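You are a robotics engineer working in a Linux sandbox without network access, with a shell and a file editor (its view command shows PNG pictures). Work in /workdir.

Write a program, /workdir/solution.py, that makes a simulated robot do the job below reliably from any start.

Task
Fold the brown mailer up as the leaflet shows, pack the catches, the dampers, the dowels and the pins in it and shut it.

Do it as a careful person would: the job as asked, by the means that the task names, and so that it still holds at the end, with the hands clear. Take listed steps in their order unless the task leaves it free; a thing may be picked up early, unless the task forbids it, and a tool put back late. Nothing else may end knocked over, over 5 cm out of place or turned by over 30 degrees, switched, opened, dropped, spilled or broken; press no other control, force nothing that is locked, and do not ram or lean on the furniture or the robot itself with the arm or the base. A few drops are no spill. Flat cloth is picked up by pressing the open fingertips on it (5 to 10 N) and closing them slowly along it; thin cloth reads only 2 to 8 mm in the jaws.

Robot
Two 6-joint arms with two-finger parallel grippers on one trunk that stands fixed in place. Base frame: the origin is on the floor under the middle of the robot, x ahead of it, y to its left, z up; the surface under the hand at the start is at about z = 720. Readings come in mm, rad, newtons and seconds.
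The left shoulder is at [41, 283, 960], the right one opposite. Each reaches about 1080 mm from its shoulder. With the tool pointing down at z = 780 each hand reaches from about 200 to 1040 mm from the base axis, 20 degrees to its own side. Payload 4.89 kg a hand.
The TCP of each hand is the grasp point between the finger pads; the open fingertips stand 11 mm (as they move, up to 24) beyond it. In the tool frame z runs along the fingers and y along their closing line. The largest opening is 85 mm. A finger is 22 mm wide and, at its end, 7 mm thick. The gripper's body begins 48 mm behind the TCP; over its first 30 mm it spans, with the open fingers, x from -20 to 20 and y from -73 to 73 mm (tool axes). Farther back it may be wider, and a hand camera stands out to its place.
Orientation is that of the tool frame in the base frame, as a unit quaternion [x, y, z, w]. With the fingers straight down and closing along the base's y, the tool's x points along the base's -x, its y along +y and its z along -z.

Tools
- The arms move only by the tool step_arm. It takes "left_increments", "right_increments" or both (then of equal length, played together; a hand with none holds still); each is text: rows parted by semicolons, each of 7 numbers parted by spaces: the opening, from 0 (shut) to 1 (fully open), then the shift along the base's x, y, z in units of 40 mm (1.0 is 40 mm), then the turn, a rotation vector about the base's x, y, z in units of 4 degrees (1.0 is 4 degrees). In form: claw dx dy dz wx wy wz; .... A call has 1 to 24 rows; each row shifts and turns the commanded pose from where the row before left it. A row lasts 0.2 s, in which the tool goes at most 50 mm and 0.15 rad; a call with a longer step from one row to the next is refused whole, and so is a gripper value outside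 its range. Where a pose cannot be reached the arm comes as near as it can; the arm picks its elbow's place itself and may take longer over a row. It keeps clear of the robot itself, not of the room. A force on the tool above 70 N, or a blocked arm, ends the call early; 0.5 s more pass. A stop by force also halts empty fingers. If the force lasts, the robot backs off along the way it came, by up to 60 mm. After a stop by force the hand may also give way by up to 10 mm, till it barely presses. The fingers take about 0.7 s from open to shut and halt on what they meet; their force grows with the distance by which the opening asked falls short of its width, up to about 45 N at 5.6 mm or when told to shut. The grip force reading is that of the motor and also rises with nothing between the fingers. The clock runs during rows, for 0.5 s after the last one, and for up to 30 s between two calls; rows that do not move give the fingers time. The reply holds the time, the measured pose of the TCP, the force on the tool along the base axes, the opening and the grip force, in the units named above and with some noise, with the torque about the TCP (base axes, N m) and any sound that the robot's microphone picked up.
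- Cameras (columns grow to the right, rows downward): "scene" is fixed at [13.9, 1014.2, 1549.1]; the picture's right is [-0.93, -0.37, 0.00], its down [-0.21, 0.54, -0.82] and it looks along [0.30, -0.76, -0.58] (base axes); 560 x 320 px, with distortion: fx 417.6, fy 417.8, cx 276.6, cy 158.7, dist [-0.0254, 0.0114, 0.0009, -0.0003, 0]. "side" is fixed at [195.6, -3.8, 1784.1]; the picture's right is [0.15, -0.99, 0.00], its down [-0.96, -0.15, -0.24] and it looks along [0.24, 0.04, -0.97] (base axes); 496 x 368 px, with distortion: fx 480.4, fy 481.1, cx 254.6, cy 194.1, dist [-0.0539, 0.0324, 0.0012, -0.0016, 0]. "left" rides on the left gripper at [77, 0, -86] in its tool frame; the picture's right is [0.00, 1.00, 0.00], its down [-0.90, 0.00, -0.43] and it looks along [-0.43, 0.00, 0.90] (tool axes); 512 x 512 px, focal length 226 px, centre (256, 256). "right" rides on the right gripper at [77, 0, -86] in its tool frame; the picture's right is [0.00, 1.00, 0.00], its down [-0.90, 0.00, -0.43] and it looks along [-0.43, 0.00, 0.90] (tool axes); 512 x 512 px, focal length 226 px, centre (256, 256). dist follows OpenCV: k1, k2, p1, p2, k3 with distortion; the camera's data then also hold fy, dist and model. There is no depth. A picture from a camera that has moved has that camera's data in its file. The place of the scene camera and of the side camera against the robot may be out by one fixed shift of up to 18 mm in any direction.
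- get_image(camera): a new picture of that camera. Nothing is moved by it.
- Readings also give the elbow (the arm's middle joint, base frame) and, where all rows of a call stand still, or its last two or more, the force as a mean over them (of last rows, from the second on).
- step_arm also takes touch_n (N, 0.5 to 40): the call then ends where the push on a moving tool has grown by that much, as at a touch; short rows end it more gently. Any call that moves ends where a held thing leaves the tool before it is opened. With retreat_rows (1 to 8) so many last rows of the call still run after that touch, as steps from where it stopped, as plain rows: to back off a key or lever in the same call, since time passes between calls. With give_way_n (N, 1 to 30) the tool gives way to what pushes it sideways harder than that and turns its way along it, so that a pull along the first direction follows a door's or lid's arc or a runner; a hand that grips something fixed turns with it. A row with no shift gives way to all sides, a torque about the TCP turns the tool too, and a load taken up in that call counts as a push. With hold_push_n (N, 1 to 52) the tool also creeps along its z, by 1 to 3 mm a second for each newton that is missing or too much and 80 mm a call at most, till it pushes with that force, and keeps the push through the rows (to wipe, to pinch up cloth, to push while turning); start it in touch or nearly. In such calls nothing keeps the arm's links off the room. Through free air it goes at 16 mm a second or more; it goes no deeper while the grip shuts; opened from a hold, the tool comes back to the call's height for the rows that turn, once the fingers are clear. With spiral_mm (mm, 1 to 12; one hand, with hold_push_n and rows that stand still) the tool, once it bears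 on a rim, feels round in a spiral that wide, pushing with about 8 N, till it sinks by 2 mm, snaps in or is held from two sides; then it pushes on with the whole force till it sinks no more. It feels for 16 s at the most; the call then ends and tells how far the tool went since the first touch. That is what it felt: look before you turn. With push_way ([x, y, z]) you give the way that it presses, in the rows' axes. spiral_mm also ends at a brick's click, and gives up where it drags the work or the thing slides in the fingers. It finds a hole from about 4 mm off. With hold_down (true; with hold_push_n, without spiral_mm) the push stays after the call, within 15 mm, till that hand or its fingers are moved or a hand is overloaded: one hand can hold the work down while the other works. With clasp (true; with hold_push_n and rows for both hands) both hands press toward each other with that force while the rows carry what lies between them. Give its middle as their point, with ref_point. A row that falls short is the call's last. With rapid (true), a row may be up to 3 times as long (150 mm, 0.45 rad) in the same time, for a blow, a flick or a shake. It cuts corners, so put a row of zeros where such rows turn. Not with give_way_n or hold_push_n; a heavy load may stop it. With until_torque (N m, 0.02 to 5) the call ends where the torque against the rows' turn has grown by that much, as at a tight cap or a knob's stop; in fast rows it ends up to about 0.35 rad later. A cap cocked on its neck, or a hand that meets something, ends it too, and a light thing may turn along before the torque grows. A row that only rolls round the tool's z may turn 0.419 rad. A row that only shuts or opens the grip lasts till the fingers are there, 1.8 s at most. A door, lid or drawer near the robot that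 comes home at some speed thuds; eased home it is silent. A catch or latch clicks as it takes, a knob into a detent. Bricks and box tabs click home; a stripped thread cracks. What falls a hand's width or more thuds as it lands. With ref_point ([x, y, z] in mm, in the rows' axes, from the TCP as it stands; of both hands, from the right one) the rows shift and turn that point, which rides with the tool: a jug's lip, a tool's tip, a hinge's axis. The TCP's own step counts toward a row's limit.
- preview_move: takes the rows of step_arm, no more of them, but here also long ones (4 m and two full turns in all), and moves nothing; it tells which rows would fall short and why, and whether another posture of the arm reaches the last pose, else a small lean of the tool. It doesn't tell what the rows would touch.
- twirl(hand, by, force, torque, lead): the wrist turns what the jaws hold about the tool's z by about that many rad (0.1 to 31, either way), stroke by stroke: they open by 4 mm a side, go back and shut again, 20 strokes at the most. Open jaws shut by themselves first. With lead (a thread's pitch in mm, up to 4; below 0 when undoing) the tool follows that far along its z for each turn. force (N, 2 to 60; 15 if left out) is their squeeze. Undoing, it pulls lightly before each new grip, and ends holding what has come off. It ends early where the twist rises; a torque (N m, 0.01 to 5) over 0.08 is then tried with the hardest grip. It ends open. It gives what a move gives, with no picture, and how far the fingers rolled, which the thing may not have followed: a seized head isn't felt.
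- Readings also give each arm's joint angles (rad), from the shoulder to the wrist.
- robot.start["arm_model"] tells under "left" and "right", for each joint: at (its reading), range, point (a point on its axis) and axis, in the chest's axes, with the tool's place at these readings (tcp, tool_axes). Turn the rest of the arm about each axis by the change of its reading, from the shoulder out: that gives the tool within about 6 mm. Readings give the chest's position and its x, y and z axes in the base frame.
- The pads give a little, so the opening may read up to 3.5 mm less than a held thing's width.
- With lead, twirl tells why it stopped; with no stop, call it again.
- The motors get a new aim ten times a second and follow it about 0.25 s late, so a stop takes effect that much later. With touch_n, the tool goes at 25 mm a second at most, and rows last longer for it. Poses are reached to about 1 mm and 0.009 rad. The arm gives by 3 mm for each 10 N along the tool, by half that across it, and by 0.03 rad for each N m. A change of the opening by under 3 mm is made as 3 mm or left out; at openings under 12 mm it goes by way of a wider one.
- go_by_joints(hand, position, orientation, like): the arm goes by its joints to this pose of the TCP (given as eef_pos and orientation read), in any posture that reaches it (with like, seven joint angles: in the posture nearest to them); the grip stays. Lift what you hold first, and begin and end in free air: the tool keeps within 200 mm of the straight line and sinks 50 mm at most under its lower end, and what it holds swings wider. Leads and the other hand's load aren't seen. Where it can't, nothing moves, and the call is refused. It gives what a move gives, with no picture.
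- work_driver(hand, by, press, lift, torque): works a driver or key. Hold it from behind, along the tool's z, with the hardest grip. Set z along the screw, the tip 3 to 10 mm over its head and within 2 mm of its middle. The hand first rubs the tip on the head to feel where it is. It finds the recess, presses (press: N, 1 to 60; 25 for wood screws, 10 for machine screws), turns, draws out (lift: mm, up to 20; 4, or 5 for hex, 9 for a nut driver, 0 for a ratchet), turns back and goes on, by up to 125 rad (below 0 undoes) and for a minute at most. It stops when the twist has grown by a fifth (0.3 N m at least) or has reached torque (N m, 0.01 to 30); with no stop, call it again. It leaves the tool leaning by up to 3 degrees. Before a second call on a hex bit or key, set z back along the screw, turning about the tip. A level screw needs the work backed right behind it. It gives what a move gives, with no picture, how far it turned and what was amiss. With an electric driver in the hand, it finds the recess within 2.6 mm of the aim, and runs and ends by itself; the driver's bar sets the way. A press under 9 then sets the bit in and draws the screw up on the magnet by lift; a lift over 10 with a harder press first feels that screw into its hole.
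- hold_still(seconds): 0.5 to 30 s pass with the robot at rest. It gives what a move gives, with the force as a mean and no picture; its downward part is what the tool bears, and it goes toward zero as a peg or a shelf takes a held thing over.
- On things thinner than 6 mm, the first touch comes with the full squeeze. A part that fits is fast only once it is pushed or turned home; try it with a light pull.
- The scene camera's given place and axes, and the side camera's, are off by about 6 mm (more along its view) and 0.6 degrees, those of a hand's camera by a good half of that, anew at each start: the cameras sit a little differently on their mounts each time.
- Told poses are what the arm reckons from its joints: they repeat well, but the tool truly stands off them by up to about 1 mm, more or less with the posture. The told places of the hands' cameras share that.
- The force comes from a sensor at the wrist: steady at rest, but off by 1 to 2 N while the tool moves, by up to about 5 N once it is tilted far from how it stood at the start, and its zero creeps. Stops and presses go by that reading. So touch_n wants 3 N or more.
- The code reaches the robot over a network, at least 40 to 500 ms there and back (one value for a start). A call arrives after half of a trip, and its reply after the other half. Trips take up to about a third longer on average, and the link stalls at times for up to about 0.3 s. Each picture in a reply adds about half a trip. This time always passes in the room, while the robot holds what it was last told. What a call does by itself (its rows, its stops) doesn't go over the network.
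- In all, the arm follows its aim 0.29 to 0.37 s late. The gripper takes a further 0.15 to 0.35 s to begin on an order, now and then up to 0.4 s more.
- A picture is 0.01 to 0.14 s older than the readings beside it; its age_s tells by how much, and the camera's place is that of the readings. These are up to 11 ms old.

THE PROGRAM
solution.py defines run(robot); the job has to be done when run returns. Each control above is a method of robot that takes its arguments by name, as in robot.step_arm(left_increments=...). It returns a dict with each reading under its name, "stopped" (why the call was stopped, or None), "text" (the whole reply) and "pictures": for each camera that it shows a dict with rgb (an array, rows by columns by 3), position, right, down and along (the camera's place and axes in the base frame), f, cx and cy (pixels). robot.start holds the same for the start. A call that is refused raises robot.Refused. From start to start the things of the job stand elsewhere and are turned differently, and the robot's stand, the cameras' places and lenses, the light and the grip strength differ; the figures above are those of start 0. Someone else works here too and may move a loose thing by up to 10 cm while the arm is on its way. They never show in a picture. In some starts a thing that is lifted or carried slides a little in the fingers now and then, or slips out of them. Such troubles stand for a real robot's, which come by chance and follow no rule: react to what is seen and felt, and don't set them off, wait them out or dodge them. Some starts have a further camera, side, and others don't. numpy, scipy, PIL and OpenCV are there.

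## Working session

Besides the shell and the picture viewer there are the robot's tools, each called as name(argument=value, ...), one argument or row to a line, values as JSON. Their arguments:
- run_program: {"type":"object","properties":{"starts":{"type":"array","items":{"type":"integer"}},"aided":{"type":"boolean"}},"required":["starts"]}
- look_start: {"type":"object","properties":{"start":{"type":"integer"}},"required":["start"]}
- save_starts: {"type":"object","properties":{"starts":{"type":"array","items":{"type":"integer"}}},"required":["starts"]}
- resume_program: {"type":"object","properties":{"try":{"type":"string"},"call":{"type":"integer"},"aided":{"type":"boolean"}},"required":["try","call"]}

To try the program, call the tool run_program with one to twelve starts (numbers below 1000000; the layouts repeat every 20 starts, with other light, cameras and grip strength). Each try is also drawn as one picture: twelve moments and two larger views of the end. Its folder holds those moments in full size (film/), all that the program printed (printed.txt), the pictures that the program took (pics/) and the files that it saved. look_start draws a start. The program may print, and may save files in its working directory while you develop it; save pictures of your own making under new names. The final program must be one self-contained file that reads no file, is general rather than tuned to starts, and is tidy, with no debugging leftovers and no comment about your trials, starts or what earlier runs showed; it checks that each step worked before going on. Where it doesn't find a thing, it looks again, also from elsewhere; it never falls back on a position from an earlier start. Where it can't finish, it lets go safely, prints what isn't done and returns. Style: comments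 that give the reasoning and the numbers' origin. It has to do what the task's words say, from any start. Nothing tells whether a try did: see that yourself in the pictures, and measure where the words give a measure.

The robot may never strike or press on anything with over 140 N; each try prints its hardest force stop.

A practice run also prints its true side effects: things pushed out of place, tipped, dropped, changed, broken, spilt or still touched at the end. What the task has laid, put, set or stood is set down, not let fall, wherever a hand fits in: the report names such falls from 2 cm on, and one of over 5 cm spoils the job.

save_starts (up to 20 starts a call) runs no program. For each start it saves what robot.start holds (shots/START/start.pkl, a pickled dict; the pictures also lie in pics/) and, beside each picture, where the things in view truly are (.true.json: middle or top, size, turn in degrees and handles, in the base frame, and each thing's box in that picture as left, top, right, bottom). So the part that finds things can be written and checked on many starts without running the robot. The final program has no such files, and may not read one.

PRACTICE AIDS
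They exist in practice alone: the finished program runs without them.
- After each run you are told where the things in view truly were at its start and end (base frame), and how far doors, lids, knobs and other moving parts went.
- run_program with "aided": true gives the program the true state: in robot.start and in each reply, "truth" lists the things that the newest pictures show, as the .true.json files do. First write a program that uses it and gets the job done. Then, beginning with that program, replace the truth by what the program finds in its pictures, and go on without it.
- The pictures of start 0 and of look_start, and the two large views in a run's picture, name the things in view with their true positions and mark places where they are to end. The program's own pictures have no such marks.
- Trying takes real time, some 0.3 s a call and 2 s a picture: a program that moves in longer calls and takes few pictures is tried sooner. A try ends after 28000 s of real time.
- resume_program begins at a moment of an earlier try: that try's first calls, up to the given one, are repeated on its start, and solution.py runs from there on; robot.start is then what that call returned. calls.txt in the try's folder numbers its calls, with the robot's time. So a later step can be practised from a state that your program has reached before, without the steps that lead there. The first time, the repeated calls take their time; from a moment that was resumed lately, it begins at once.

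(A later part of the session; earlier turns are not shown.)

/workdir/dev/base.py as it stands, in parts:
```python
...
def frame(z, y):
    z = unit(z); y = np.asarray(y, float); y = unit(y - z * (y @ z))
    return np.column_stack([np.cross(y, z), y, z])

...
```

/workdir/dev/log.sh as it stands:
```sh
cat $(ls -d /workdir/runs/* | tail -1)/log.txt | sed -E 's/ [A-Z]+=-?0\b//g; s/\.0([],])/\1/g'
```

View /workdir/pics/all_ortho.png

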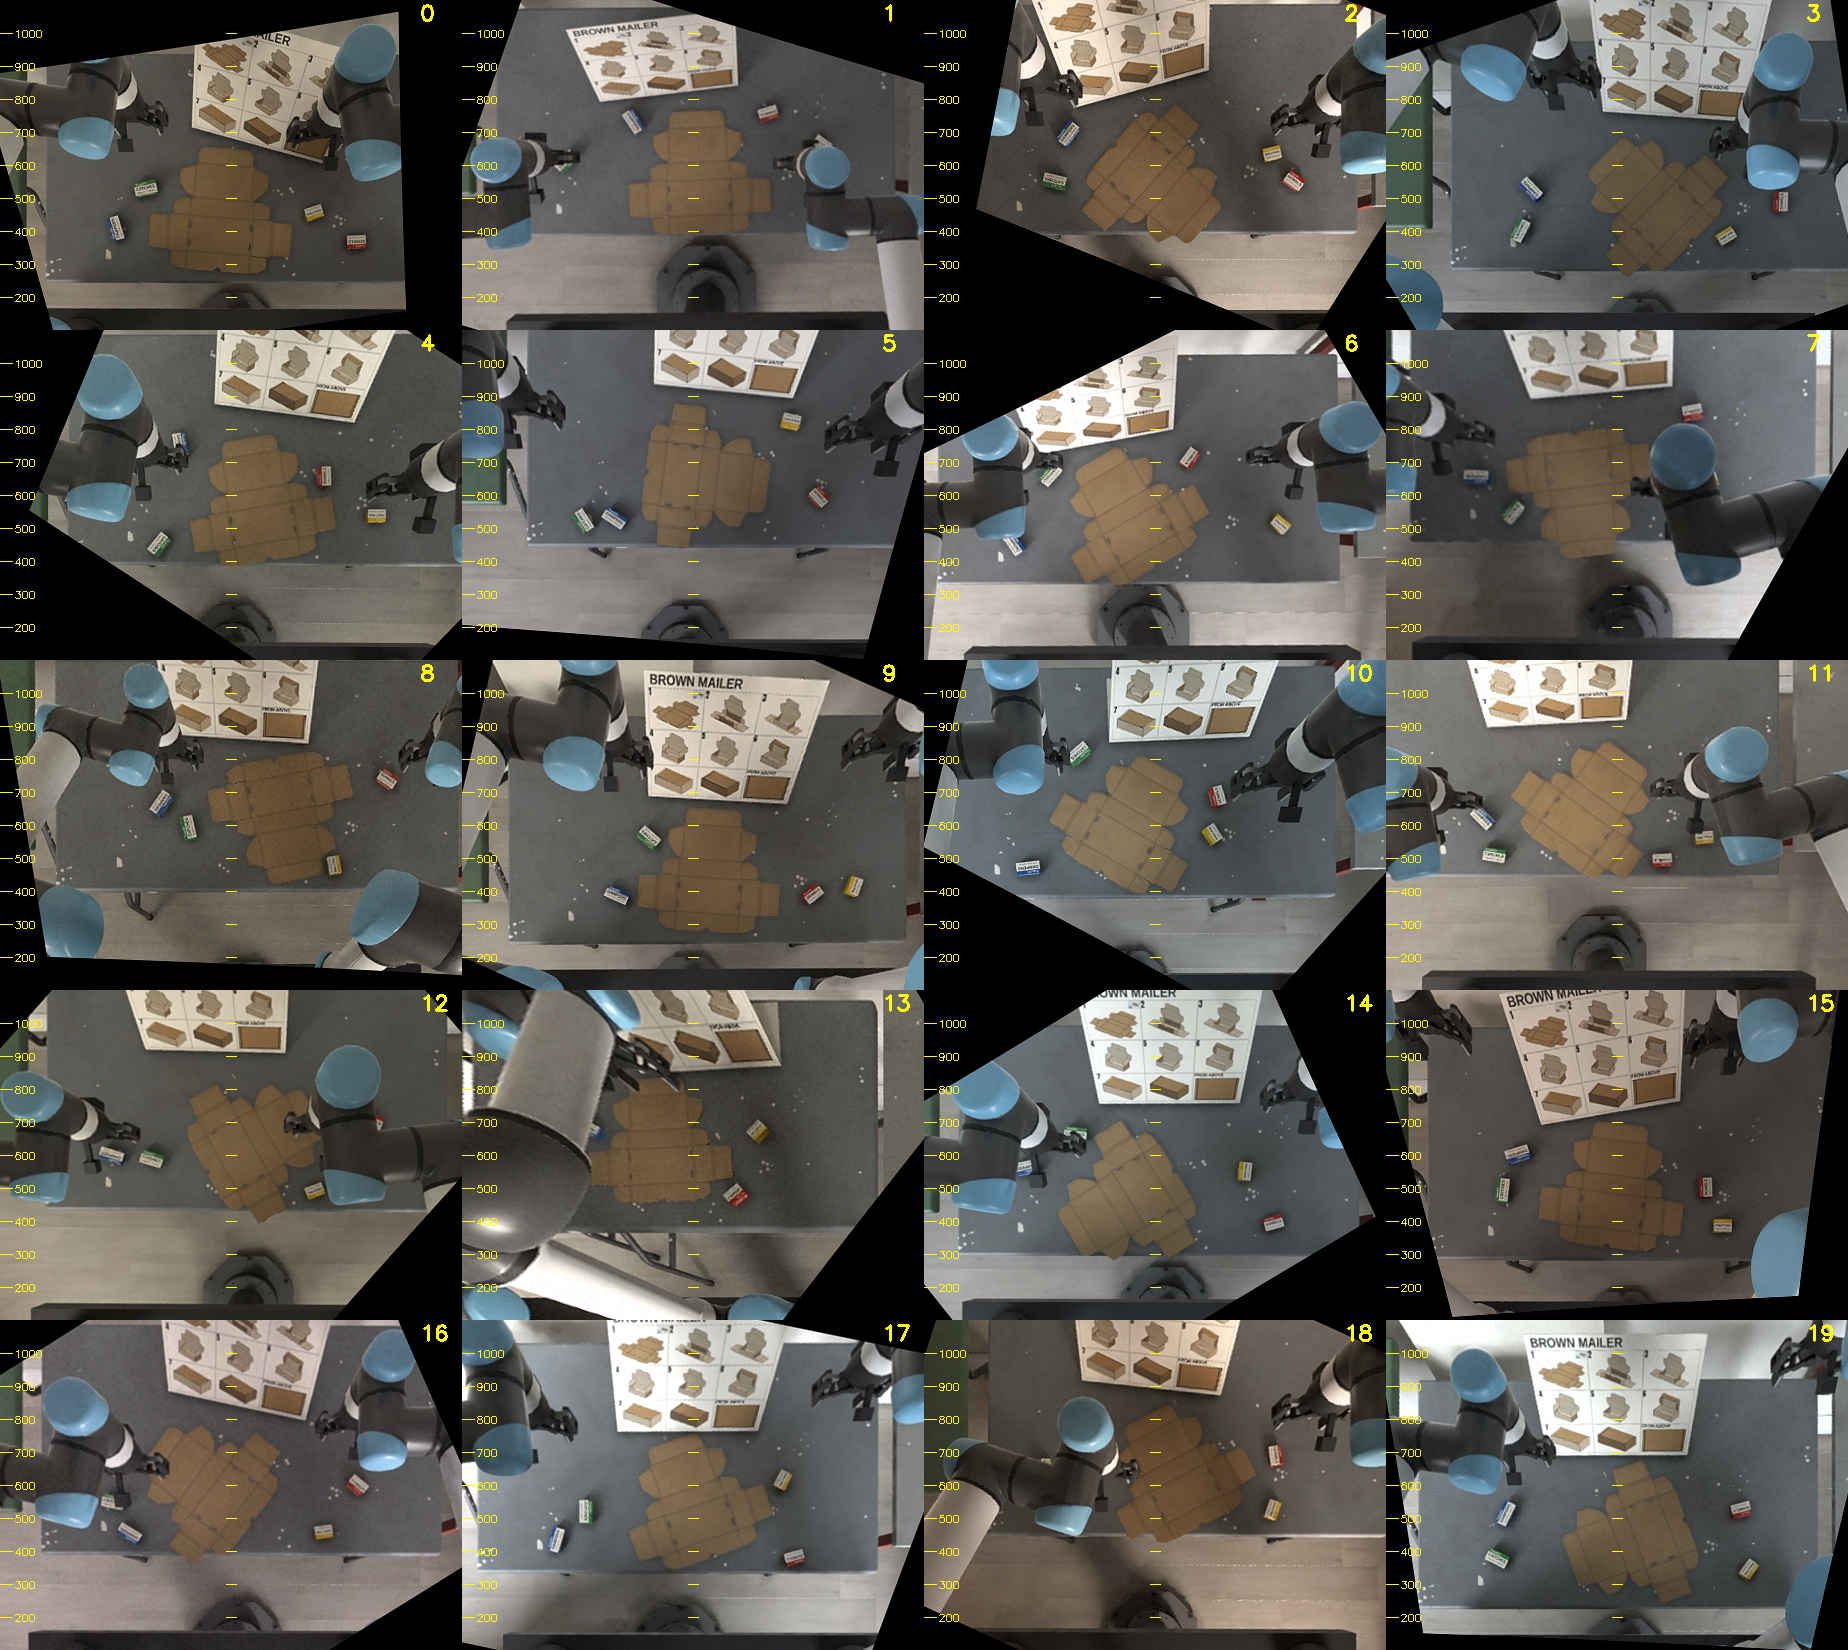

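```bash
cd /workdir
cat > dev/lib.py <<'EOF'
import math

import cv2
import numpy as np
from scipy.spatial.transform import Rotation

TABLE = 720.0


def sin(a): return math.sin(math.radians(a))
def cos(a): return math.cos(math.radians(a))
def vec(*a): return np.array(a, float)
def turn_z(a): return Rotation.from_rotvec([0, 0, math.radians(a)]).as_matrix()


def attitude(spin, lean_x, lean_y):
    upright = np.column_stack([(cos(spin), sin(spin), 0), (sin(spin), -cos(spin), 0), (0, 0, -1)])
    return Rotation.from_rotvec(np.radians([-lean_y, lean_x, 0])).as_matrix() @ upright


def reach(w):
    return 24 - 56.7 + math.sqrt(57 ** 2 - (w / 2 - 6) ** 2)


class Frame:
    def __init__(self, x, y, yaw):
        self.origin, self.yaw, self.R = vec(x, y, TABLE), yaw, turn_z(yaw)

    def out(self, p): return self.origin + np.asarray(p, float) @ self.R.T
    def into(self, p): return (np.asarray(p, float) - self.origin) @ self.R


class Hand:
    def __init__(self, rig, name):
        self.rig, self.name, self.rows = rig, name, []
        self.angles = vec(180, 0, 0)
        self.w = self.width
        self.off = vec(0, 0, 24)
        self.zero = np.zeros(3)
        self.resync()

    @property
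    def width(self): return self.rig.last[self.name + '_width']

    def pose(self):
        r = self.rig.last
        return vec(*r[self.name + '_eef_pos']), Rotation.from_quat(r[self.name + '_orientation']).as_matrix()

    def resync(self):
        self.p, self.R = self.pose()
        axis = np.cross([0, 0, 1], -self.R[:, 2])
        tilt = math.atan2(np.linalg.norm(axis), -self.R[2, 2])
        axis *= tilt / max(np.linalg.norm(axis), 1e-9)
        x = Rotation.from_rotvec(-axis).apply(self.R[:, 0])
        spin = math.degrees(math.atan2(x[1], x[0]))
        spin += 360 * round((self.angles[0] - spin) / 360)
        self.angles = vec(spin, math.degrees(axis[1]), -math.degrees(axis[0]))

    def to(self, frame, point, spin=None, lean=None, w=None, off=None, speed=150, rate=35, steps=None):
        if w is not None: self.w = w
        if off is not None: self.off = vec(*off)
        goal = self.angles.copy()
        if spin is not None: goal[0] = (spin + frame.yaw) % 360
        if lean is not None: goal[1:] = frame.R[:2, :2] @ lean
        a, b, start = self.p + self.R @ self.off, frame.out(point), self.angles
        swing = abs(goal[0] - start[0]) + np.linalg.norm(goal[1:] - start[1:])
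        n = steps or max(1, math.ceil(np.linalg.norm(b - a) / (0.2 * speed) - 1e-6), math.ceil(swing / (0.2 * rate) - 1e-6))
        for k in range(1, n + 1):
            R = attitude(*(start + (goal - start) * k / n))
            shift = np.round((a + (b - a) * k / n - R @ self.off - self.p) / 40, 3)
            twist = np.round(Rotation.from_matrix(R @ self.R.T).as_rotvec(degrees=True) / 4, 3)
            self.p = self.p + shift * 40
            self.R = Rotation.from_rotvec(twist * 4, degrees=True).as_matrix() @ self.R
            self.rows.append([min(self.w / 85, 1), *shift, *twist])
        self.angles = goal
        return self

    def by(self, frame, d, **kw):
        if kw.get('off') is not None: self.off = vec(*kw['off'])
        return self.to(frame, self.aim(frame) + d, **kw)

    def wait(self, n=2, w=None):
        if w is not None: self.w = w
        self.rows += [[min(self.w / 85, 1), 0, 0, 0, 0, 0, 0]] * n
        return self

    def run(self, **options):
        self.rig.run(**options)
        return self

    def aim(self, frame): return frame.into(self.p + self.R @ self.off)

    def at(self, frame):
        p, R = self.pose()
        return frame.into(p + R @ self.off)

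    def raw_force(self):
        r = self.rig.last
        return vec(*r.get(self.name + '_mean force', r[self.name + '_ft_force']))

    def tare(self):
        self.zero = self.raw_force()
        return self

    def force(self, frame): return (self.raw_force() - self.zero) @ frame.R


class Rig:
    def __init__(self, robot):
        self.robot, self.last = robot, robot.start
        self.left, self.right = Hand(self, 'left'), Hand(self, 'right')

    def run(self, **options):
        hands = [h for h in (self.left, self.right) if h.rows]
        n = max(len(h.rows) for h in hands)
        rows = {h.name: h.wait(n - len(h.rows)).rows for h in hands}
        for h in hands: h.rows = []
        for i in range(0, n, 24):
            text = {name + '_increments': '; '.join(' '.join('%.3f' % v for v in r) for r in rs[i:i + 24]) for name, rs in rows.items()}
            self.last = self.robot.step_arm(**text, **options)
            note(self.last)
            if self.last['stopped']:
                for h in hands: h.resync()
                return False
        return True
EOF
cat > dev/dbg.py <<'EOF'
_log = open('log.txt', 'w')
def print(*a):
    _log.write(' '.join(('%.1f' % x if isinstance(x, float) else str(x)) for x in a) + '\n'); _log.flush()
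np.set_printoptions(suppress=True, precision=1, linewidth=200)
_calls = [0]
def note(r):
    _calls[0] += 1
    odd = [l for l in r['text'].split('\n') if l and not l.startswith(('t:', 'left_', 'right_', 'chest', 'left joints', 'right joints', 'stops so'))]
    if odd: print('NOTE', _calls[0], odd)
def truth(r):
    t = r.get('truth') or []
    t = t['things'] if isinstance(t, dict) else t
    return {x['name'].replace('brown mailer ', ''): x for x in t}
SEEN = {}
def peek(rig, tag='', cams=('side',)):
    T = {}
    for c in cams:
        T.update(truth(rig.robot.get_image(camera=c))); _calls[0] += 1
    SEEN.update(T)
    s = ' '.join('%s=%.0f' % (''.join(w[0] for w in n.split()).upper(), t['now']) for n, t in sorted(T.items()) if 'now' in t and abs(t['now']) > .5)
    m = T.get('brown mailer')
    print('#%d' % _calls[0], tag, s, (m['centre'], m['yaw'], m['tilt']) if m else None)
    return T
def true_box(T):
    m = T['brown mailer']; return Frame(*m['centre'][:2], m['yaw'])
def rep(h, X, tag=''):
    print(h.name[0], tag, 'aim', h.aim(X), 'at', h.at(X), 'F', h.force(X), 'w', h.width)
EOF
cat > dev/geo.py <<'EOF'
# offline clearance checker
import numpy as np, cv2
from scipy.spatial import cKDTree
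from lib import *
def rot(axis,a,piv):
    R=Rotation.from_rotvec(np.radians(a)*np.array(axis,float)).as_matrix(); M=np.eye(4); M[:3,:3]=R; M[:3,3]=np.array(piv)-R@np.array(piv); return M
def panels(**a):
    g=lambda k:a.get(k,a.get(k[1:],0)); z=1.35; P={}
    rect=lambda x0,x1,y0,y1:[(x0,y0),(x1,y0),(x1,y1),(x0,y1)]
    FW=rot((-1,0,0),a.get('FW',0),(0,-54,z)); BW=rot((1,0,0),a.get('BW',0),(0,54,z)); L=BW@rot((1,0,0),a.get('L',0),(0,109,z))
    P['base']=(np.eye(4),rect(-98,98,-54,54)); P['FW']=(FW,rect(-95,95,-109,-54)); P['BW']=(BW,rect(-95,95,54,109)); P['L']=(L,rect(-87,87,109,213.6))
    P['TF']=(L@rot((1,0,0),a.get('TF',0),(0,213.6,z)),[(-82,213.6),(82,213.6),(82,242),(76,256),(62,262),(-62,262),(-76,256),(-82,242)])
    for s,n in((1,'R'),(-1,'L')):
        h=lambda k,x:rot((0,-s,0),g(n+k),(s*x,0,z)); m=lambda p,t=1:[(s*x,t*y) for x,y in p]
        ear=[(95,57),(143,57),(143,92),(120,106),(95,107)]
        P[n+'FE']=(FW@h('FE',95),m(ear,-1)); P[n+'BE']=(BW@h('BE',95),m(ear))
        O=h('OW',98); T=O@h('WT',153.3); I=T@h('IW',160)
        P[n+'OW']=(O,m(rect(98,153.3,-55,55))); P[n+'WT']=(T,m(rect(153.3,160,-52,52))); P[n+'IW']=(I,m([(160,-51),(212,-48),(212,48),(160,51)]))
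        P[n+'LW']=(L@h('LW',87),m([(87,112),(105,120),(120,140),(127,170),(127,206),(87,206)]))
    out={}
    for k,(M,poly) in P.items():
        poly=np.array(poly,'f4'); pts=[np.linspace(p,q,int(np.linalg.norm(q-p)/2)+2) for p,q in zip(poly,np.roll(poly,-1,0))]
        G=np.stack(np.meshgrid(np.arange(*np.sort([poly[:,0].min(),poly[:,0].max()]),3),np.arange(poly[:,1].min(),poly[:,1].max(),3)),-1).reshape(-1,2)
        pts.append(np.array([q for q in G if cv2.pointPolygonTest(poly,(float(q[0]),float(q[1])),False)>0]).reshape(-1,2))
        q=np.vstack(pts); out[k]=(np.c_[q,np.full(len(q),z)]@M[:3,:3].T+M[:3,3])
    return out
def gripper(w):
    t=reach(w); parts={'finger':[], 'body':[], 'cam':[]}
    def ring(hx,y0,y1,z,x0=None):
        c=np.array([(-hx if x0 is None else x0,y0),(hx,y0),(hx,y1),(-hx if x0 is None else x0,y1)])
        q=np.vstack([np.linspace(p,r,int(np.linalg.norm(r-p)/3)+2) for p,r in zip(c,np.roll(c,-1,0))]); return np.c_[q,np.full(len(q),z)]
    for s in (1,-1):
        for k in np.arange(0,38.1,2): parts['finger'].append(ring(11,w/2,w/2+np.interp(k,[0,7],[6.5,13]),t-k)*[1,s,1])
        for z in np.arange(t-39,-48,-2.):
            parts['body'].append(ring(14,np.interp(-z,[38-t,48],[w/2,min(w/2,15)]),np.interp(-z,[38-t,46-t,64],[w/2+13,w/2+29,max(60,w/2+22)]),z)*[1,s,1])
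    for z in np.arange(-48,-100,-2.):
        hy=np.interp(-z,[46-t,64,78,96],[w/2+29,max(60,w/2+22),60,38]); parts['body'].append(ring(19,-hy,hy,z))
    for z in np.arange(-86,-121,-3.): parts['body'].append(ring(-19,-20,20,z,-55))
    a=np.radians(np.arange(0,360,6))
    for z in np.arange(-100,-290,-3.): r=38 if z>-180 else 50; parts['body'].append(np.c_[r*np.cos(a),r*np.sin(a),a*0+z])
    for z in np.arange(-84,-117,-3.): parts['cam'].append(ring(97,-15,15,z,38 if z<-100 else 65))
    return {k:np.vstack(v) for k,v in parts.items()}
def place(p,spin,lean,w=0,off=None):
    R=attitude(spin,*lean); off=vec(0,0,reach(w)) if off is None else vec(*off)
    return {k:(v-off)@R.T+p for k,v in gripper(w).items()}
def clear(G,P,lim=25):
    out=[]
    for g,pts in G.items():
        tr=cKDTree(pts)
        for k,q in P.items():
            d=tr.query(q,distance_upper_bound=lim)[0].min()-(1.35 if k not in G else 0)
            if d<lim-2: out.append('%s-%s %.0f'%(g,k,d))
        if g!='finger' and pts[:,2].min()<lim: out.append('%s-table %.0f'%(g,pts[:,2].min()))
    return out
EOF
cd dev && python3 -c "
from geo import *
P=panels(BW=112,L=17,TF=6); print(P['TF'][np.argmin(P['TF'][:,1])])
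Pp=place(vec(30,-64,165),0,(0,0),40,(0,-20,reach(40)-3))
for p,sp,le in [((-20,-15,3),-180,(-30,-30)),((-20,-15,3),-135,(-30,-30)),((-20,-15,3),-225,(-30,-30)),((-40,-20,3),-180,(-35,-25)),((-40,-20,3),-225,(-35,-30))]:
    G=place(vec(*p),sp,le); print(p,sp,le,clear(G,P,40),clear(G,Pp,60))
"
```

```text
[ 62.         -66.65424375 167.85854778]
(-20, -15, 3) -180 (-30, -30) ['finger-base -1', 'finger-FW 18', 'body-base 14', 'body-FW 14', 'body-L -1', 'body-TF 13', 'body-LFE 36', 'body-LLW 2', 'body-table 17', 'cam-LFE 29', 'cam-LOW 29', 'cam-LWT 30', 'cam-LIW 31', 'cam-table 29'] ['body-table 17', 'cam-table 29']
(-20, -15, 3) -135 (-30, -30) ['finger-base -1', 'finger-FW 16', 'body-base 20', 'body-FW 20', 'body-L 0', 'body-TF -0', 'body-LOW 36', 'body-LLW 9', 'body-table 22', 'cam-FW 27', 'cam-LFE 16', 'cam-table 17'] ['body-table 22', 'cam-table 17']
(-20, -15, 3) -225 (-30, -30) ['finger-base -1', 'finger-FW 15', 'body-base 15', 'body-FW 15', 'body-L -1', 'body-TF 13', 'body-LFE 21', 'body-LOW 22', 'body-LLW 18', 'body-table 18', 'cam-L 24', 'cam-TF 31', 'cam-LLW -1'] ['body-table 18']
(-40, -20, 3) -180 (-35, -25) ['finger-base -1', 'finger-FW 15', 'finger-LFE 33', 'finger-LOW 33', 'body-base 15', 'body-FW 15', 'body-BW 37', 'body-L -1', 'body-TF 13', 'body-LFE 24', 'body-LBE 38', 'body-LOW 29', 'body-LLW -1', 'body-table 17', 'cam-LFE 35', 'cam-LOW 31', 'cam-LWT 29', 'cam-LIW 23', 'cam-table 22'] ['body-table 17', 'cam-table 22']
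(-40, -20, 3) -225 (-35, -30) ['finger-base -1', 'finger-FW 11', 'finger-LFE 33', 'finger-LOW 28', 'body-base 11', 'body-FW 11', 'body-L 3', 'body-TF 16', 'body-LFE 12', 'body-LOW 12', 'body-LLW 6', 'body-table 13', 'cam-LLW 19'] ['body-table 13']
```

```bash
cd /workdir/dev && python3 -c "
from geo import *
P=panels(BW=112,L=17,TF=6)
Pp=place(vec(-45,-64,165),0,(0,0),40,(0,-20,reach(40)-3))
for p,sp,le in [((-85,-20,3),-90,(-38,-15)),((-85,-25,3),-90,(-35,-20)),((-85,-25,3),-110,(-35,-15)),((-85,-25,3),-70,(-35,-20))]:
    G=place(vec(*p),sp,le); print(p,sp,le,clear(G,P,30),clear(G,Pp,60))
"
cd /workdir; cat > dev/e5.py <<'EOF'
def run(robot):
    rig = Rig(robot); L, R = rig.left, rig.right
    X = true_box(truth(robot.start))
    w = 40
    L.to(X, (-85, -22, 60), -90, (-35, -18), w=0, off=(0, 0, 21))
    # spin 0: tool +y points to box -y, so the rear finger is the one at -w/2
    R.to(X, (-40, 270, 80), 0, (0, 8), w=w, off=(0, -w / 2 - 3, reach(w) - 3)); rig.run()
    L.to(X, (-85, -22, 12)).wait(3); R.to(X, (-40, 270, 9)).wait(3); rig.run(); L.tare(); R.tare()
    L.to(X, (-85, -22, 0), speed=6).wait(3); R.to(X, (-40, 270, 1.8), speed=5).wait(3); rig.run()
    rep(L, X); rep(R, X)
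    z = R.at(X)[2] - 1.
    for y in np.arange(267, 258, -.7):
        R.to(X, (-40, y, z), speed=5).wait(2).run(); rep(R, X)
        if R.force(X)[1] > 5: break
    y0 = y; peek(rig, 'edge')
    def tip(a):
        l, t = min(.8 * a, 16), min(.25 * a, 5)
        return 54 + 55 * cos(a) + 104.6 * cos(a + l) + 48.4 * cos(a + l + t), 55 * sin(a) + 104.6 * sin(a + l) + 48.4 * sin(a + l + t)
    last = 0
    for a in (.5, 1, 2, 4, 8, 15, 25, 40, 60):
        for b in np.linspace(last, a, 5)[1:]:
            y, zz = tip(b); k = y0 - 265
            R.to(X, (-40, y + 3 + k * cos(b), z + 1 + zz + k * sin(b)), lean=(0, 8 + min(b, 8) * 2), speed=10 if a < 3 else 40)
        R.wait(2).run(); rep(R, X, a); peek(rig); last = a
    R.by(X, (0, 120, 0)).wait(2).run(); peek(rig, 'released'); rep(L, X)
EOF
cat dev/lib.py dev/dbg.py dev/e5.py > solution.py
```

```text
(-85, -20, 3) -90 (-38, -15) ['finger-base -1', 'finger-FW 20', 'finger-LFE 22', 'finger-LOW -1', 'body-base 27', 'body-L 11', 'body-TF 22', 'body-LFE 20', 'body-LOW 14', 'body-LWT 18', 'body-LIW 20', 'body-LLW 6', 'body-table 17'] ['body-table 17', 'cam-table 52']
(-85, -25, 3) -90 (-35, -20) ['finger-base -1', 'finger-FW 14', 'finger-LFE 16', 'finger-LOW -1', 'body-base 25', 'body-FW 27', 'body-L 19', 'body-TF 21', 'body-LFE 16', 'body-LOW 15', 'body-LWT 20', 'body-LIW 22', 'body-LLW 7', 'body-table 18'] ['body-table 18', 'cam-table 46']
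(-85, -25, 3) -110 (-35, -15) ['finger-base -1', 'finger-FW 13', 'finger-LFE 19', 'finger-LOW -1', 'body-base 28', 'body-L 28', 'body-LFE 24', 'body-LOW 18', 'body-LWT 22', 'body-LIW 25', 'body-LLW -1', 'body-table 20'] ['body-finger 56', 'body-table 20', 'cam-table 40']
(-85, -25, 3) -70 (-35, -20) ['finger-base -1', 'finger-FW 11', 'finger-LFE 13', 'finger-LOW -1', 'body-base 24', 'body-FW 26', 'body-L 11', 'body-TF 22', 'body-LFE 16', 'body-LOW 16', 'body-LWT 22', 'body-LIW 23', 'body-LLW 2', 'body-table 18'] ['body-finger 57', 'body-table 18']
```

run_program(
  starts=[1],
  aided=true,
)

```text
start 1: the program ran to its end; ended at 46 s after 30 calls; force stops 0; side effects: wr box is still touched; picture: runs/017_start1/film.png
truly, at the start (base frame, mm): brown mailer middle [507.0, -3.0, 721.0], turned -88.0 degrees; catches middle [620.0, 397.0, 729.0], turned 134.0 degrees; brown mailer inside top [511.0, -3.0, 723.0], turned -88.0 degrees; dampers middle [739.0, 194.0, 729.0], turned -147.0 degrees; dowels middle [759.0, -211.0, 729.0], turned 106.0 degrees; pins middle [666.0, -372.0, 729.0], turned 55.0 degrees; brown mailer right inner wall middle [512.0, -190.0, 721.0], turned to 0.0 degrees (shut 90.0, open 0.0); brown mailer right back ear middle [591.0, -119.0, 721.0], turned to 0.0 degrees (shut 90.0, open 0.0); brown mailer right wall top middle [512.0, -159.0, 721.0], turned to 0.0 degrees (shut 90.0, open 0.0); brown mailer right lid wing middle [672.0, -105.0, 721.0], turned to 0.0 degrees (shut 90.0, open 0.0); brown mailer right outer wall middle [511.0, -129.0, 721.0], turned to -0.0 degrees (shut 90.0, open 0.0); brown mailer right front ear middle [430.0, -123.0, 721.0], turned to -0.0 degrees (shut 90.0, open 0.0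); brown mailer back wall middle [589.0, 0.0, 721.0], turned to -0.0 degrees (shut 90.0, open 0.0); brown mailer left inner wall middle [501.0, 184.0, 721.0], turned to 0.0 degrees (shut 90.0, open 0.0); brown mailer lid middle [668.0, 2.0, 721.0], turned to -0.0 degrees (shut 90.0, open 0.0); brown mailer left back ear middle [584.0, 118.0, 721.0], turned to 0.0 degrees (shut 90.0, open 0.0)
truly, at the end (base frame, mm): brown mailer middle [507.0, -3.0, 721.0], turned -88.0 degrees; catches middle [620.0, 397.0, 729.0], turned 134.0 degrees; brown mailer inside top [511.0, -3.0, 723.0], turned -88.0 degrees; dampers middle [739.0, 194.0, 729.0], turned -147.0 degrees; dowels middle [759.0, -211.0, 729.0], turned 106.0 degrees; pins middle [666.0, -372.0, 729.0], turned 55.0 degrees; brown mailer left outer wall middle [503.0, 123.0, 722.0], turned to 0.1 degrees (shut 90.0, open 0.0); brown mailer left front ear middle [423.0, 114.0, 722.0], turned to 0.1 degrees (shut 90.0, open 0.0); brown mailer left wall top middle [502.0, 154.0, 722.0], turned to -0.0 degrees (shut 90.0, open 0.0); brown mailer left inner wall middle [502.0, 184.0, 722.0], turned to -0.0 degrees (shut 90.0, open 0.0); brown mailer front wall middle [425.0, -5.0, 722.0], turned to 0.1 degrees (shut 90.0, open 0.0); brown mailer left back ear middle [584.0, 118.0, 722.0], turned to 0.0 degrees (shut 90.0, open 0.0); brown mailer back wall middle [588.0, -1.0, 722.0], turned to 0.0 degrees (shut 90.0, open 0.0); brown mailer left lid wing middle [666.0, 109.0, 722.0], turned to 0.0 degrees (shut 90.0, open 0.0); brown mailer lid middle [668.0, 2.0, 722.0], turned to 0.6 degrees (shut 90.0, open 0.0); brown mailer right front ear middle [430.0, -123.0, 722.0], turned to -0.0 degrees (shut 90.0,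 open 0.0)
truly, parts that move: brown mailer right inner wall turns from 90 (shut) to 0 (open) degrees: 0 at the start, 0 to 0 on the way, 0 at the end; brown mailer right back ear turns from 90 (shut) to 0 (open) degrees: 0 at the start, 0 to 0 on the way, 0 at the end; brown mailer right wall top turns from 90 (shut) to 0 (open) degrees: 0 at the start, 0 to 0 on the way, 0 at the end; brown mailer right lid wing turns from 90 (shut) to 0 (open) degrees: 0 at the start, 0 to 0 on the way, 0 at the end; brown mailer right outer wall turns from 90 (shut) to 0 (open) degrees: -0 at the start, -0 to -0 on the way, -0 at the end; brown mailer right front ear turns from 90 (shut) to 0 (open) degrees: -0 at the start, -0 to -0 on the way, -0 at the end; brown mailer back wall turns from 90 (shut) to 0 (open) degrees: -0 at the start, -0 to 3.5 on the way, 0 at the end; brown mailer left inner wall turns from 90 (shut) to 0 (open) degrees: 0 at the start, 0 to 0 on the way, -0 at the end
```

```bash
cd /workdir; sh dev/log.sh
```

```text
l  aim [-85. -22.   0.] at [-85.3 -22.5   9. ] F [-0.2 -1.8 23.2] w 0.0
r  aim [-40.  270.    1.8] at [-39.9 269.9   3.1] F [-1.4 -0.8  3.1] w 40.4
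r  aim [-40.  267.    2.1] at [-39.9 267.    3.2] F [0.  0.9 2.2] w 40.4
r  aim [-40.  266.3   2.1] at [-39.9 267.    3.2] F [-0.2  1.   2.4] w 40.4
r  aim [-40.  265.6   2.1] at [-40.3 265.6   3. ] F [-0.4  1.8  2.5] w 40.4
r  aim [-40.  264.9   2.1] at [-40.3 265.5   3.1] F [-0.7  1.7  2.5] w 40.4
r  aim [-40.  264.2   2.1] at [-40.2 265.1   3. ] F [-0.7  4.9  2.3] w 40.8
r  aim [-40.  263.5   2.1] at [-40.1 265.    3.2] F [-0.8  5.7  2.3] w 40.8
#10 edge  ([507, -3, 721], -88, 0)
r 0.5 aim [-40.  263.5   6.1] at [-39.3 264.8   6.5] F [0.9 5.6 0. ] w 40.8
#12  L=1 ([507, -3, 721], -88, 0)
r 1 aim [-40.  263.4   9.1] at [-39.6 264.8   9.2] F [1.4 4.4 0.2] w 40.8
#14  BW=1 L=1 ([507, -3, 721], -88, 0)
r 2 aim [-40.  263.1  15. ] at [-39.6 264.4  14.5] F [1.3 4.6 0.1] w 40.8
#16  BW=2 L=2 ([507, -3, 721], -88, 0)
r 4 aim [-40.  262.1  26.9] at [-39.2 263.4  27. ] F [1.9 4.9 0.8] w 40.8
#18  BW=4 L=4 TF=1 ([506, -3, 721], -88, 0)
r 8 aim [-40.  257.7  50.3] at [-39.4 256.4  48.9] F [ 1.2 -0.1  1.2] w 40.4
#20  L=1 TF=1 ([507, -3, 721], -88, 0)
r 15 aim [-40.  243.5  89.2] at [-39.6 242.5  88.2] F [1.3 0.3 0.4] w 40.4
#22  L=1 TF=1 ([507, -3, 721], -88, 0)
r 25 aim [-40.  218.1 129.2] at [-39.8 217.  127.5] F [1.3 0.2 0.7] w 40.4
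#24  L=1 TF=1 ([507, -3, 721], -88, 0)
r 40 aim [-40.  180.  166.6] at [-39.3 178.7 165.4] F [1.2 0.2 0.7] w 40.4
#26  L=1 TF=1 ([507, -3, 721], -88, 0)
r 60 aim [-40.  116.6 198.7] at [-39.7 115.8 196.9] F [1.4 0.5 0.7] w 40.4
#28  L=1 ([507, -3, 721], -88, 0)
NOTE 29 ['right hand out of reach, approached as far as the arm can: row 4 (row 4: joint 3 at its end (1 is at the shoulder); short by 12.0 mm and 0.0 rad)']
#30 released L=1 ([507, -3, 721], -88, 0)
l  aim [-85. -22.   0.] at [-85.3 -22.5   8.9] F [-0.1 -1.  23.2] w 0.0
```

```bash
cd /workdir; cat > dev/e5.py <<'EOF'
def run(robot):
    rig = Rig(robot); L, R = rig.left, rig.right
    X = true_box(truth(robot.start)); C = ('side', 'scene')
    w = 60; x = -40
    L.to(X, (-85, -22, 60), -90, (-35, -18), w=0, off=(0, 0, 21))
    # spin 0: tool +y points to box -y, so the rear finger is the one at -w/2
    R.to(X, (x, 270, 80), 0, (0, 8), w=w, off=(0, -w / 2 - 3, reach(w) - 3)); rig.run()
    L.to(X, (-85, -22, 16)).wait(3); R.to(X, (x, 270, 9)).wait(3); rig.run(); L.tare(); R.tare()
    L.to(X, (-85, -22, 0), speed=6).wait(3); R.to(X, (x, 270, 1.8), speed=5).wait(3); rig.run()
    z = R.at(X)[2] - 1.
    for y in np.arange(267, 258, -.7):
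        R.to(X, (x, y, z), speed=5).wait(2).run()
        if R.force(X)[1] > 5: break
    rep(R, X)
    for dy, dz, t in ((0, 5, 9), (1, 12, 12), (4, 22, 16), (9, 26, 16), (14, 30, 16)):
        R.to(X, (x, y - dy, z + dz), lean=(0, t), speed=8).wait(2).run(); rep(R, X); peek(rig)
    def tip(a):
        l, t = min(.8 * a, 16), min(.25 * a, 5)
        return x, 54 + 55 * cos(a) + 104.6 * cos(a + l) + 48.4 * cos(a + l + t), 1.4 + 55 * sin(a) + 104.6 * sin(a + l) + 48.4 * sin(a + l + t)
    last = 8; pad = (0, -w / 2, reach(w) - 18)
    for a in (15, 30, 60, 90, 100, 110):
        for b in np.arange(last + 1, a + .1, 2):
            R.to(X, tip(b), lean=(0, np.interp(b, [15, 60, 110], [16, 0, -15])), off=pad, speed=50)
        R.wait(2).run(); rep(R, X, a); peek(rig, 'held', C); last = a
        if a >= 90:
            for b in np.arange(a - 2, a - 41, -2): R.to(X, tip(b), speed=50)
            R.wait(2).run(); rep(R, X, a); peek(rig, 'rel', C); last = a - 40
    rep(L, X)
EOF
cat dev/lib.py dev/dbg.py dev/e5.py > solution.py
```

```text
(no output)
```

run_program(
  starts=[1],
  aided=true,
)

```text
start 1: the program ran to its end; ended at 82 s after 48 calls; force stops 0; side effects: wr box is still touched; picture: runs/018_start1/film.png
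truly, at the start (base frame, mm): brown mailer middle [507.0, -3.0, 721.0], turned -88.0 degrees; catches middle [620.0, 397.0, 729.0], turned 134.0 degrees; brown mailer inside top [511.0, -3.0, 723.0], turned -88.0 degrees; dampers middle [739.0, 194.0, 729.0], turned -147.0 degrees; dowels middle [759.0, -211.0, 729.0], turned 106.0 degrees; pins middle [666.0, -372.0, 729.0], turned 55.0 degrees; brown mailer right inner wall middle [512.0, -190.0, 721.0], turned to 0.0 degrees (shut 90.0, open 0.0); brown mailer right back ear middle [591.0, -119.0, 721.0], turned to 0.0 degrees (shut 90.0, open 0.0); brown mailer right wall top middle [512.0, -159.0, 721.0], turned to 0.0 degrees (shut 90.0, open 0.0); brown mailer right lid wing middle [672.0, -105.0, 721.0], turned to 0.0 degrees (shut 90.0, open 0.0); brown mailer right outer wall middle [511.0, -129.0, 721.0], turned to -0.0 degrees (shut 90.0, open 0.0); brown mailer right front ear middle [430.0, -123.0, 721.0], turned to -0.0 degrees (shut 90.0, open 0.0); brown mailer back wall middle [589.0, 0.0, 721.0], turned to -0.0 degrees (shut 90.0, open 0.0); brown mailer left inner wall middle [501.0, 184.0, 721.0], turned to 0.0 degrees (shut 90.0, open 0.0); brown mailer lid middle [668.0, 2.0, 721.0], turned to -0.0 degrees (shut 90.0, open 0.0); brown mailer left back ear middle [584.0, 118.0, 721.0], turned to 0.0 degrees (shut 90.0, open 0.0)
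truly, at the end (base frame, mm): brown mailer middle [505.0, -3.0, 721.0], turned -89.0 degrees; catches middle [620.0, 397.0, 729.0], turned 134.0 degrees; brown mailer inside top [509.0, -3.0, 723.0], turned -89.0 degrees; dampers middle [739.0, 194.0, 729.0], turned -147.0 degrees; dowels middle [759.0, -211.0, 729.0], turned 106.0 degrees; pins middle [666.0, -372.0, 729.0], turned 55.0 degrees; brown mailer left outer wall middle [503.0, 123.0, 722.0], turned to 0.1 degrees (shut 90.0, open 0.0); brown mailer left front ear middle [423.0, 114.0, 722.0], turned to 0.1 degrees (shut 90.0, open 0.0); brown mailer left wall top middle [502.0, 154.0, 722.0], turned to -0.0 degrees (shut 90.0, open 0.0); brown mailer left inner wall middle [501.0, 184.0, 722.0], turned to -0.0 degrees (shut 90.0, open 0.0); brown mailer front wall middle [424.0, -5.0, 722.0], turned to 0.1 degrees (shut 90.0, open 0.0); brown mailer left back ear middle [583.0, 117.0, 722.0], turned to 0.0 degrees (shut 90.0, open 0.0); brown mailer back wall middle [587.0, -1.0, 722.0], turned to -0.0 degrees (shut 90.0, open 0.0); brown mailer left lid wing middle [664.0, 108.0, 734.0], turned to 0.0 degrees (shut 90.0, open 0.0); brown mailer lid middle [665.0, 1.0, 734.0], turned to 14.1 degrees (shut 90.0, open 0.0); brown mailer right front ear middle [428.0, -123.0, 722.0], turned to -0.0 degrees (shut 90.0, open 0.0)
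truly, parts that move: brown mailer right inner wall turns from 90 (shut) to 0 (open) degrees: 0 at the start, 0 to 0 on the way, 0 at the end; brown mailer right back ear turns from 90 (shut) to 0 (open) degrees: 0 at the start, 0 to 0 on the way, 0 at the end; brown mailer right wall top turns from 90 (shut) to 0 (open) degrees: 0 at the start, 0 to 0 on the way, 0 at the end; brown mailer right lid wing turns from 90 (shut) to 0 (open) degrees: 0 at the start, 0 to 0 on the way, 0 at the end; brown mailer right outer wall turns from 90 (shut) to 0 (open) degrees: -0 at the start, -0 to -0 on the way, -0 at the end; brown mailer right front ear turns from 90 (shut) to 0 (open) degrees: -0 at the start, -0 to -0 on the way, -0 at the end; brown mailer back wall turns from 90 (shut) to 0 (open) degrees: -0 at the start, -0 to 6.4 on the way, -0 at the end; brown mailer left inner wall turns from 90 (shut) to 0 (open) degrees: 0 at the start, 0 to 0 on the way, -0 at the end
```

```bash
cd /workdir; sh dev/log.sh
```

```text
r  aim [-40.  263.5   2. ] at [-40.2 265.1   2.8] F [-0.6  5.8  1.9] w 61.2
r  aim [-40.  263.5   7. ] at [-39.7 264.9   7.5] F [0.3 5.8 0. ] w 61.2
#11  BW=1 L=1 ([507, -3, 721], -88, 0)
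r  aim [-40.  262.5  14. ] at [-39.9 264.1  14.7] F [2.2 7.7 0.5] w 61.2
#13  BW=2 L=2 ([507, -3, 721], -88, 0)
r  aim [-40.  259.5  24. ] at [-39.5 262.5  25.5] F [ 2.1 10.5  1.1] w 61.6
#15  BW=2 L=5 TF=2 ([506, -3, 721], -88, 0)
r  aim [-40.  254.5  28. ] at [-38.9 259.8  31.2] F [ 2.7 15.8  2.4] w 62.4
#17  BW=2 L=6 TF=5 ([505, -3, 721], -89, 0)
r  aim [-40.  249.5  32. ] at [-38.8 256.5  35.9] F [ 3.5 19.3  3.6] w 62.8
#19  L=9 TF=12 ([504, -3, 721], -89, 0)
r 15 aim [-40.  241.9  87.9] at [-39.3 246.1  90.8] F [ 3.6 11.1  3.9] w 61.9
#22 held BW=6 L=17 TF=9 ([504, -3, 721], -89, 0)
r 30 aim [-40.  204.8 141.7] at [-40.4 205.1 143.3] F [1.2 3.9 2.2] w 60.8
#25 held BW=6 L=42 TF=7 ([504, -3, 721], -88, 0)
r 60 aim [-40.  117.8 197.3] at [-40.8 117.1 198.1] F [-0.6  0.  -0.3] w 60.4
#28 held L=14 ([505, -3, 721], -89, 0)
r 90 aim [-40.   11.4 202.9] at [-41.2  10.8 203.4] F [-1.3 -0.2 -0.7] w 60.4
#31 held L=14 ([505, -3, 721], -89, 0)
r 90 aim [-40.  147.7 184.9] at [-40.3 147.6 184.5] F [-1.4 -0.7 -0.6] w 60.4
#34 rel L=14 ([505, -3, 721], -89, 0)
r 100 aim [-40.  -23.  192.4] at [-41.5 -23.1 192.2] F [-1.6 -0.3 -1.1] w 60.4
#38 held L=14 ([505, -3, 721], -89, 0)
r 100 aim [-40.  114.4 198.3] at [-40.5 114.1 198.5] F [-1.7 -0.5 -1. ] w 60.4
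#41 rel L=14 ([505, -3, 721], -89, 0)
r 110 aim [-40.  -55.  176.2] at [-41.2 -55.7 175.9] F [-2.  -0.6 -1.1] w 60.4
#45 held L=14 ([505, -3, 721], -89, 0)
r 110 aim [-40.   79.3 205.8] at [-40.5  78.8 205.9] F [-1.9 -0.8 -1.4] w 60.4
#48 rel L=14 ([505, -3, 721], -89, 0)
l  aim [-85. -22.   0.] at [-85.  -23.    8.8] F [-0.5 -3.7 23.7] w 0.0
```

```bash
cd /workdir; cat > dev/e5.py <<'EOF'
def run(robot):
    rig = Rig(robot); L, R = rig.left, rig.right
    X = true_box(truth(robot.start)); C = ('side',)
    w = 60; x = -40
    L.to(X, (-85, -22, 60), -90, (-35, -18), w=0, off=(0, 0, 21))
    # spin 0: tool +y points to box -y, so the rear finger is the one at -w/2
    R.to(X, (x, 270, 80), 0, (0, 8), w=w, off=(0, -w / 2 - 3, reach(w) - 3)); rig.run()
    L.to(X, (-85, -22, 16)).wait(3); R.to(X, (x, 270, 9)).wait(3); rig.run(); L.tare(); R.tare()
    L.to(X, (-85, -22, 0), speed=6).wait(3); R.to(X, (x, 270, 1.8), speed=5).wait(3); rig.run()
    z = R.at(X)[2] - 1.
    for y in np.arange(267, 258, -.7):
        R.to(X, (x, y, z), speed=5).wait(2).run()
        if R.force(X)[1] > 6.5: break
    rep(R, X); k = y - 265
    def tip(a, r=0):
        l, t = min(.8 * (a - r), 16), min(.25 * (a - r), 5)
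        return vec(x, 54 + 55 * cos(a) + 104.6 * cos(a + l) + 48.4 * cos(a + l + t), 1.4 + 55 * sin(a) + 104.6 * sin(a + l) + 48.4 * sin(a + l + t))
    last = 0
    for a in (2, 4, 8, 15, 25, 42):
        for b in np.linspace(last, a, 7)[1:]:
            kk = k - np.interp(b, [1, 5, 20], [0, 1, 0]); t = np.interp(b, [1, 8], [8, 20])
            R.to(X, tip(b) + (0, 3 * cos(t) + kk * cos(1.6 * b), 1.3 - 3 * sin(t) + kk * sin(1.6 * b)), lean=(0, t), speed=10 if a < 9 else 25)
        R.wait(2).run(); rep(R, X, a); peek(rig); last = a
    for b in np.arange(40, 19, -2): R.to(X, tip(b, 22) + (0, 3, 0), speed=50)
    R.by(X, (0, 15, 0)).wait(2).run(); peek(rig, 'rel')
    r = 22; pad = (0, -w / 2, reach(w) - 20)
    R.to(X, tip(r, r) + (0, 12, 0), off=pad)
    for a in (60, 90, 100, 110):
        for b in np.arange(r, a + .1, 2):
            R.to(X, tip(b, r), lean=(0, np.interp(b, [40, 70, 110], [20, 0, -15])), speed=50)
        R.wait(2).run(); rep(R, X, a); peek(rig, 'held', C)
        r = a - 20
        for b in np.arange(a - 2, r - 9, -2): R.to(X, tip(b, min(r, b)), speed=50)
        R.wait(2).run(); rep(R, X, a); peek(rig, 'rel', C)
    rep(L, X)
    L.by(X, (-20, -20, 60)).by(X, (-150, 0, 100), lean=(0, 0)); R.by(X, (0, 0, 60)).by(X, (200, -100, 0), spin=-90, lean=(0, 0)); rig.run(); peek(rig, 'end', ('side', 'scene'))
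EOF
cat dev/lib.py dev/dbg.py dev/e5.py > solution.py
```

```text
(no output)
```

run_program(
  starts=[1],
  aided=true,
)

```text
start 1: the program ran to its end; ended at 118 s after 52 calls; force stops 0; side effects: none; picture: runs/019_start1/film.png
truly, at the start (base frame, mm): brown mailer middle [507.0, -3.0, 721.0], turned -88.0 degrees; catches middle [620.0, 397.0, 729.0], turned 134.0 degrees; brown mailer inside top [511.0, -3.0, 723.0], turned -88.0 degrees; dampers middle [739.0, 194.0, 729.0], turned -147.0 degrees; dowels middle [759.0, -211.0, 729.0], turned 106.0 degrees; pins middle [666.0, -372.0, 729.0], turned 55.0 degrees; brown mailer right inner wall middle [512.0, -190.0, 721.0], turned to 0.0 degrees (shut 90.0, open 0.0); brown mailer right back ear middle [591.0, -119.0, 721.0], turned to 0.0 degrees (shut 90.0, open 0.0); brown mailer right wall top middle [512.0, -159.0, 721.0], turned to 0.0 degrees (shut 90.0, open 0.0); brown mailer right lid wing middle [672.0, -105.0, 721.0], turned to 0.0 degrees (shut 90.0, open 0.0); brown mailer right outer wall middle [511.0, -129.0, 721.0], turned to -0.0 degrees (shut 90.0, open 0.0); brown mailer right front ear middle [430.0, -123.0, 721.0], turned to -0.0 degrees (shut 90.0, open 0.0); brown mailer back wall middle [589.0, 0.0, 721.0], turned to -0.0 degrees (shut 90.0, open 0.0); brown mailer left inner wall middle [501.0, 184.0, 721.0], turned to 0.0 degrees (shut 90.0, open 0.0); brown mailer lid middle [668.0, 2.0, 721.0], turned to -0.0 degrees (shut 90.0, open 0.0); brown mailer left back ear middle [584.0, 118.0, 721.0], turned to 0.0 degrees (shut 90.0, open 0.0)
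truly, at the end (base frame, mm): brown mailer middle [505.0, -1.0, 722.0], turned -88.0 degrees; catches middle [620.0, 397.0, 729.0], turned 134.0 degrees; brown mailer inside top [509.0, -1.0, 723.0], turned -88.0 degrees; dampers middle [739.0, 194.0, 729.0], turned -147.0 degrees; dowels middle [759.0, -211.0, 729.0], turned 106.0 degrees; pins middle [666.0, -372.0, 729.0], turned 55.0 degrees; brown mailer left inner wall middle [499.0, 186.0, 722.0], turned to -0.0 degrees (shut 90.0, open 0.0); brown mailer left wall top middle [500.0, 156.0, 722.0], turned to -0.0 degrees (shut 90.0, open 0.0); brown mailer left outer wall middle [501.0, 125.0, 722.0], turned to 0.2 degrees (shut 90.0, open 0.0); brown mailer left front ear middle [421.0, 115.0, 722.0], turned to 0.1 degrees (shut 90.0, open 0.0); brown mailer left back ear middle [582.0, 120.0, 722.0], turned to 0.0 degrees (shut 90.0, open 0.0); brown mailer right outer wall middle [508.0, -127.0, 722.0], turned to -0.0 degrees (shut 90.0, open 0.0); brown mailer right wall top middle [509.0, -158.0, 722.0], turned to 0.0 degrees (shut 90.0, open 0.0); brown mailer right inner wall middle [510.0, -188.0, 722.0], turned to 0.0 degrees (shut 90.0, open 0.0); brown mailer right front ear middle [428.0, -122.0, 722.0], turned to -0.0 degrees (shut 90.0, open 0.0); brown mailer right back ear middle [588.0, -117.0, 722.0], turned to 0.0 degrees (shut 90.0, open 0.0)
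truly, parts that move: brown mailer right inner wall turns from 90 (shut) to 0 (open) degrees: 0 at the start, 0 to 0 on the way, 0 at the end; brown mailer right back ear turns from 90 (shut) to 0 (open) degrees: 0 at the start, 0 to 0 on the way, 0 at the end; brown mailer right wall top turns from 90 (shut) to 0 (open) degrees: 0 at the start, 0 to 0 on the way, 0 at the end; brown mailer right lid wing turns from 90 (shut) to 0 (open) degrees: 0 at the start, 0 to 0 on the way, 0 at the end; brown mailer right outer wall turns from 90 (shut) to 0 (open) degrees: -0 at the start, -0 to -0 on the way, -0 at the end; brown mailer right front ear turns from 90 (shut) to 0 (open) degrees: -0 at the start, -0 to -0 on the way, -0 at the end; brown mailer back wall turns from 90 (shut) to 0 (open) degrees: -0 at the start, -0 to 12.5 on the way, -0 at the end; brown mailer left inner wall turns from 90 (shut) to 0 (open) degrees: 0 at the start, 0 to 0 on the way, -0 at the end
```

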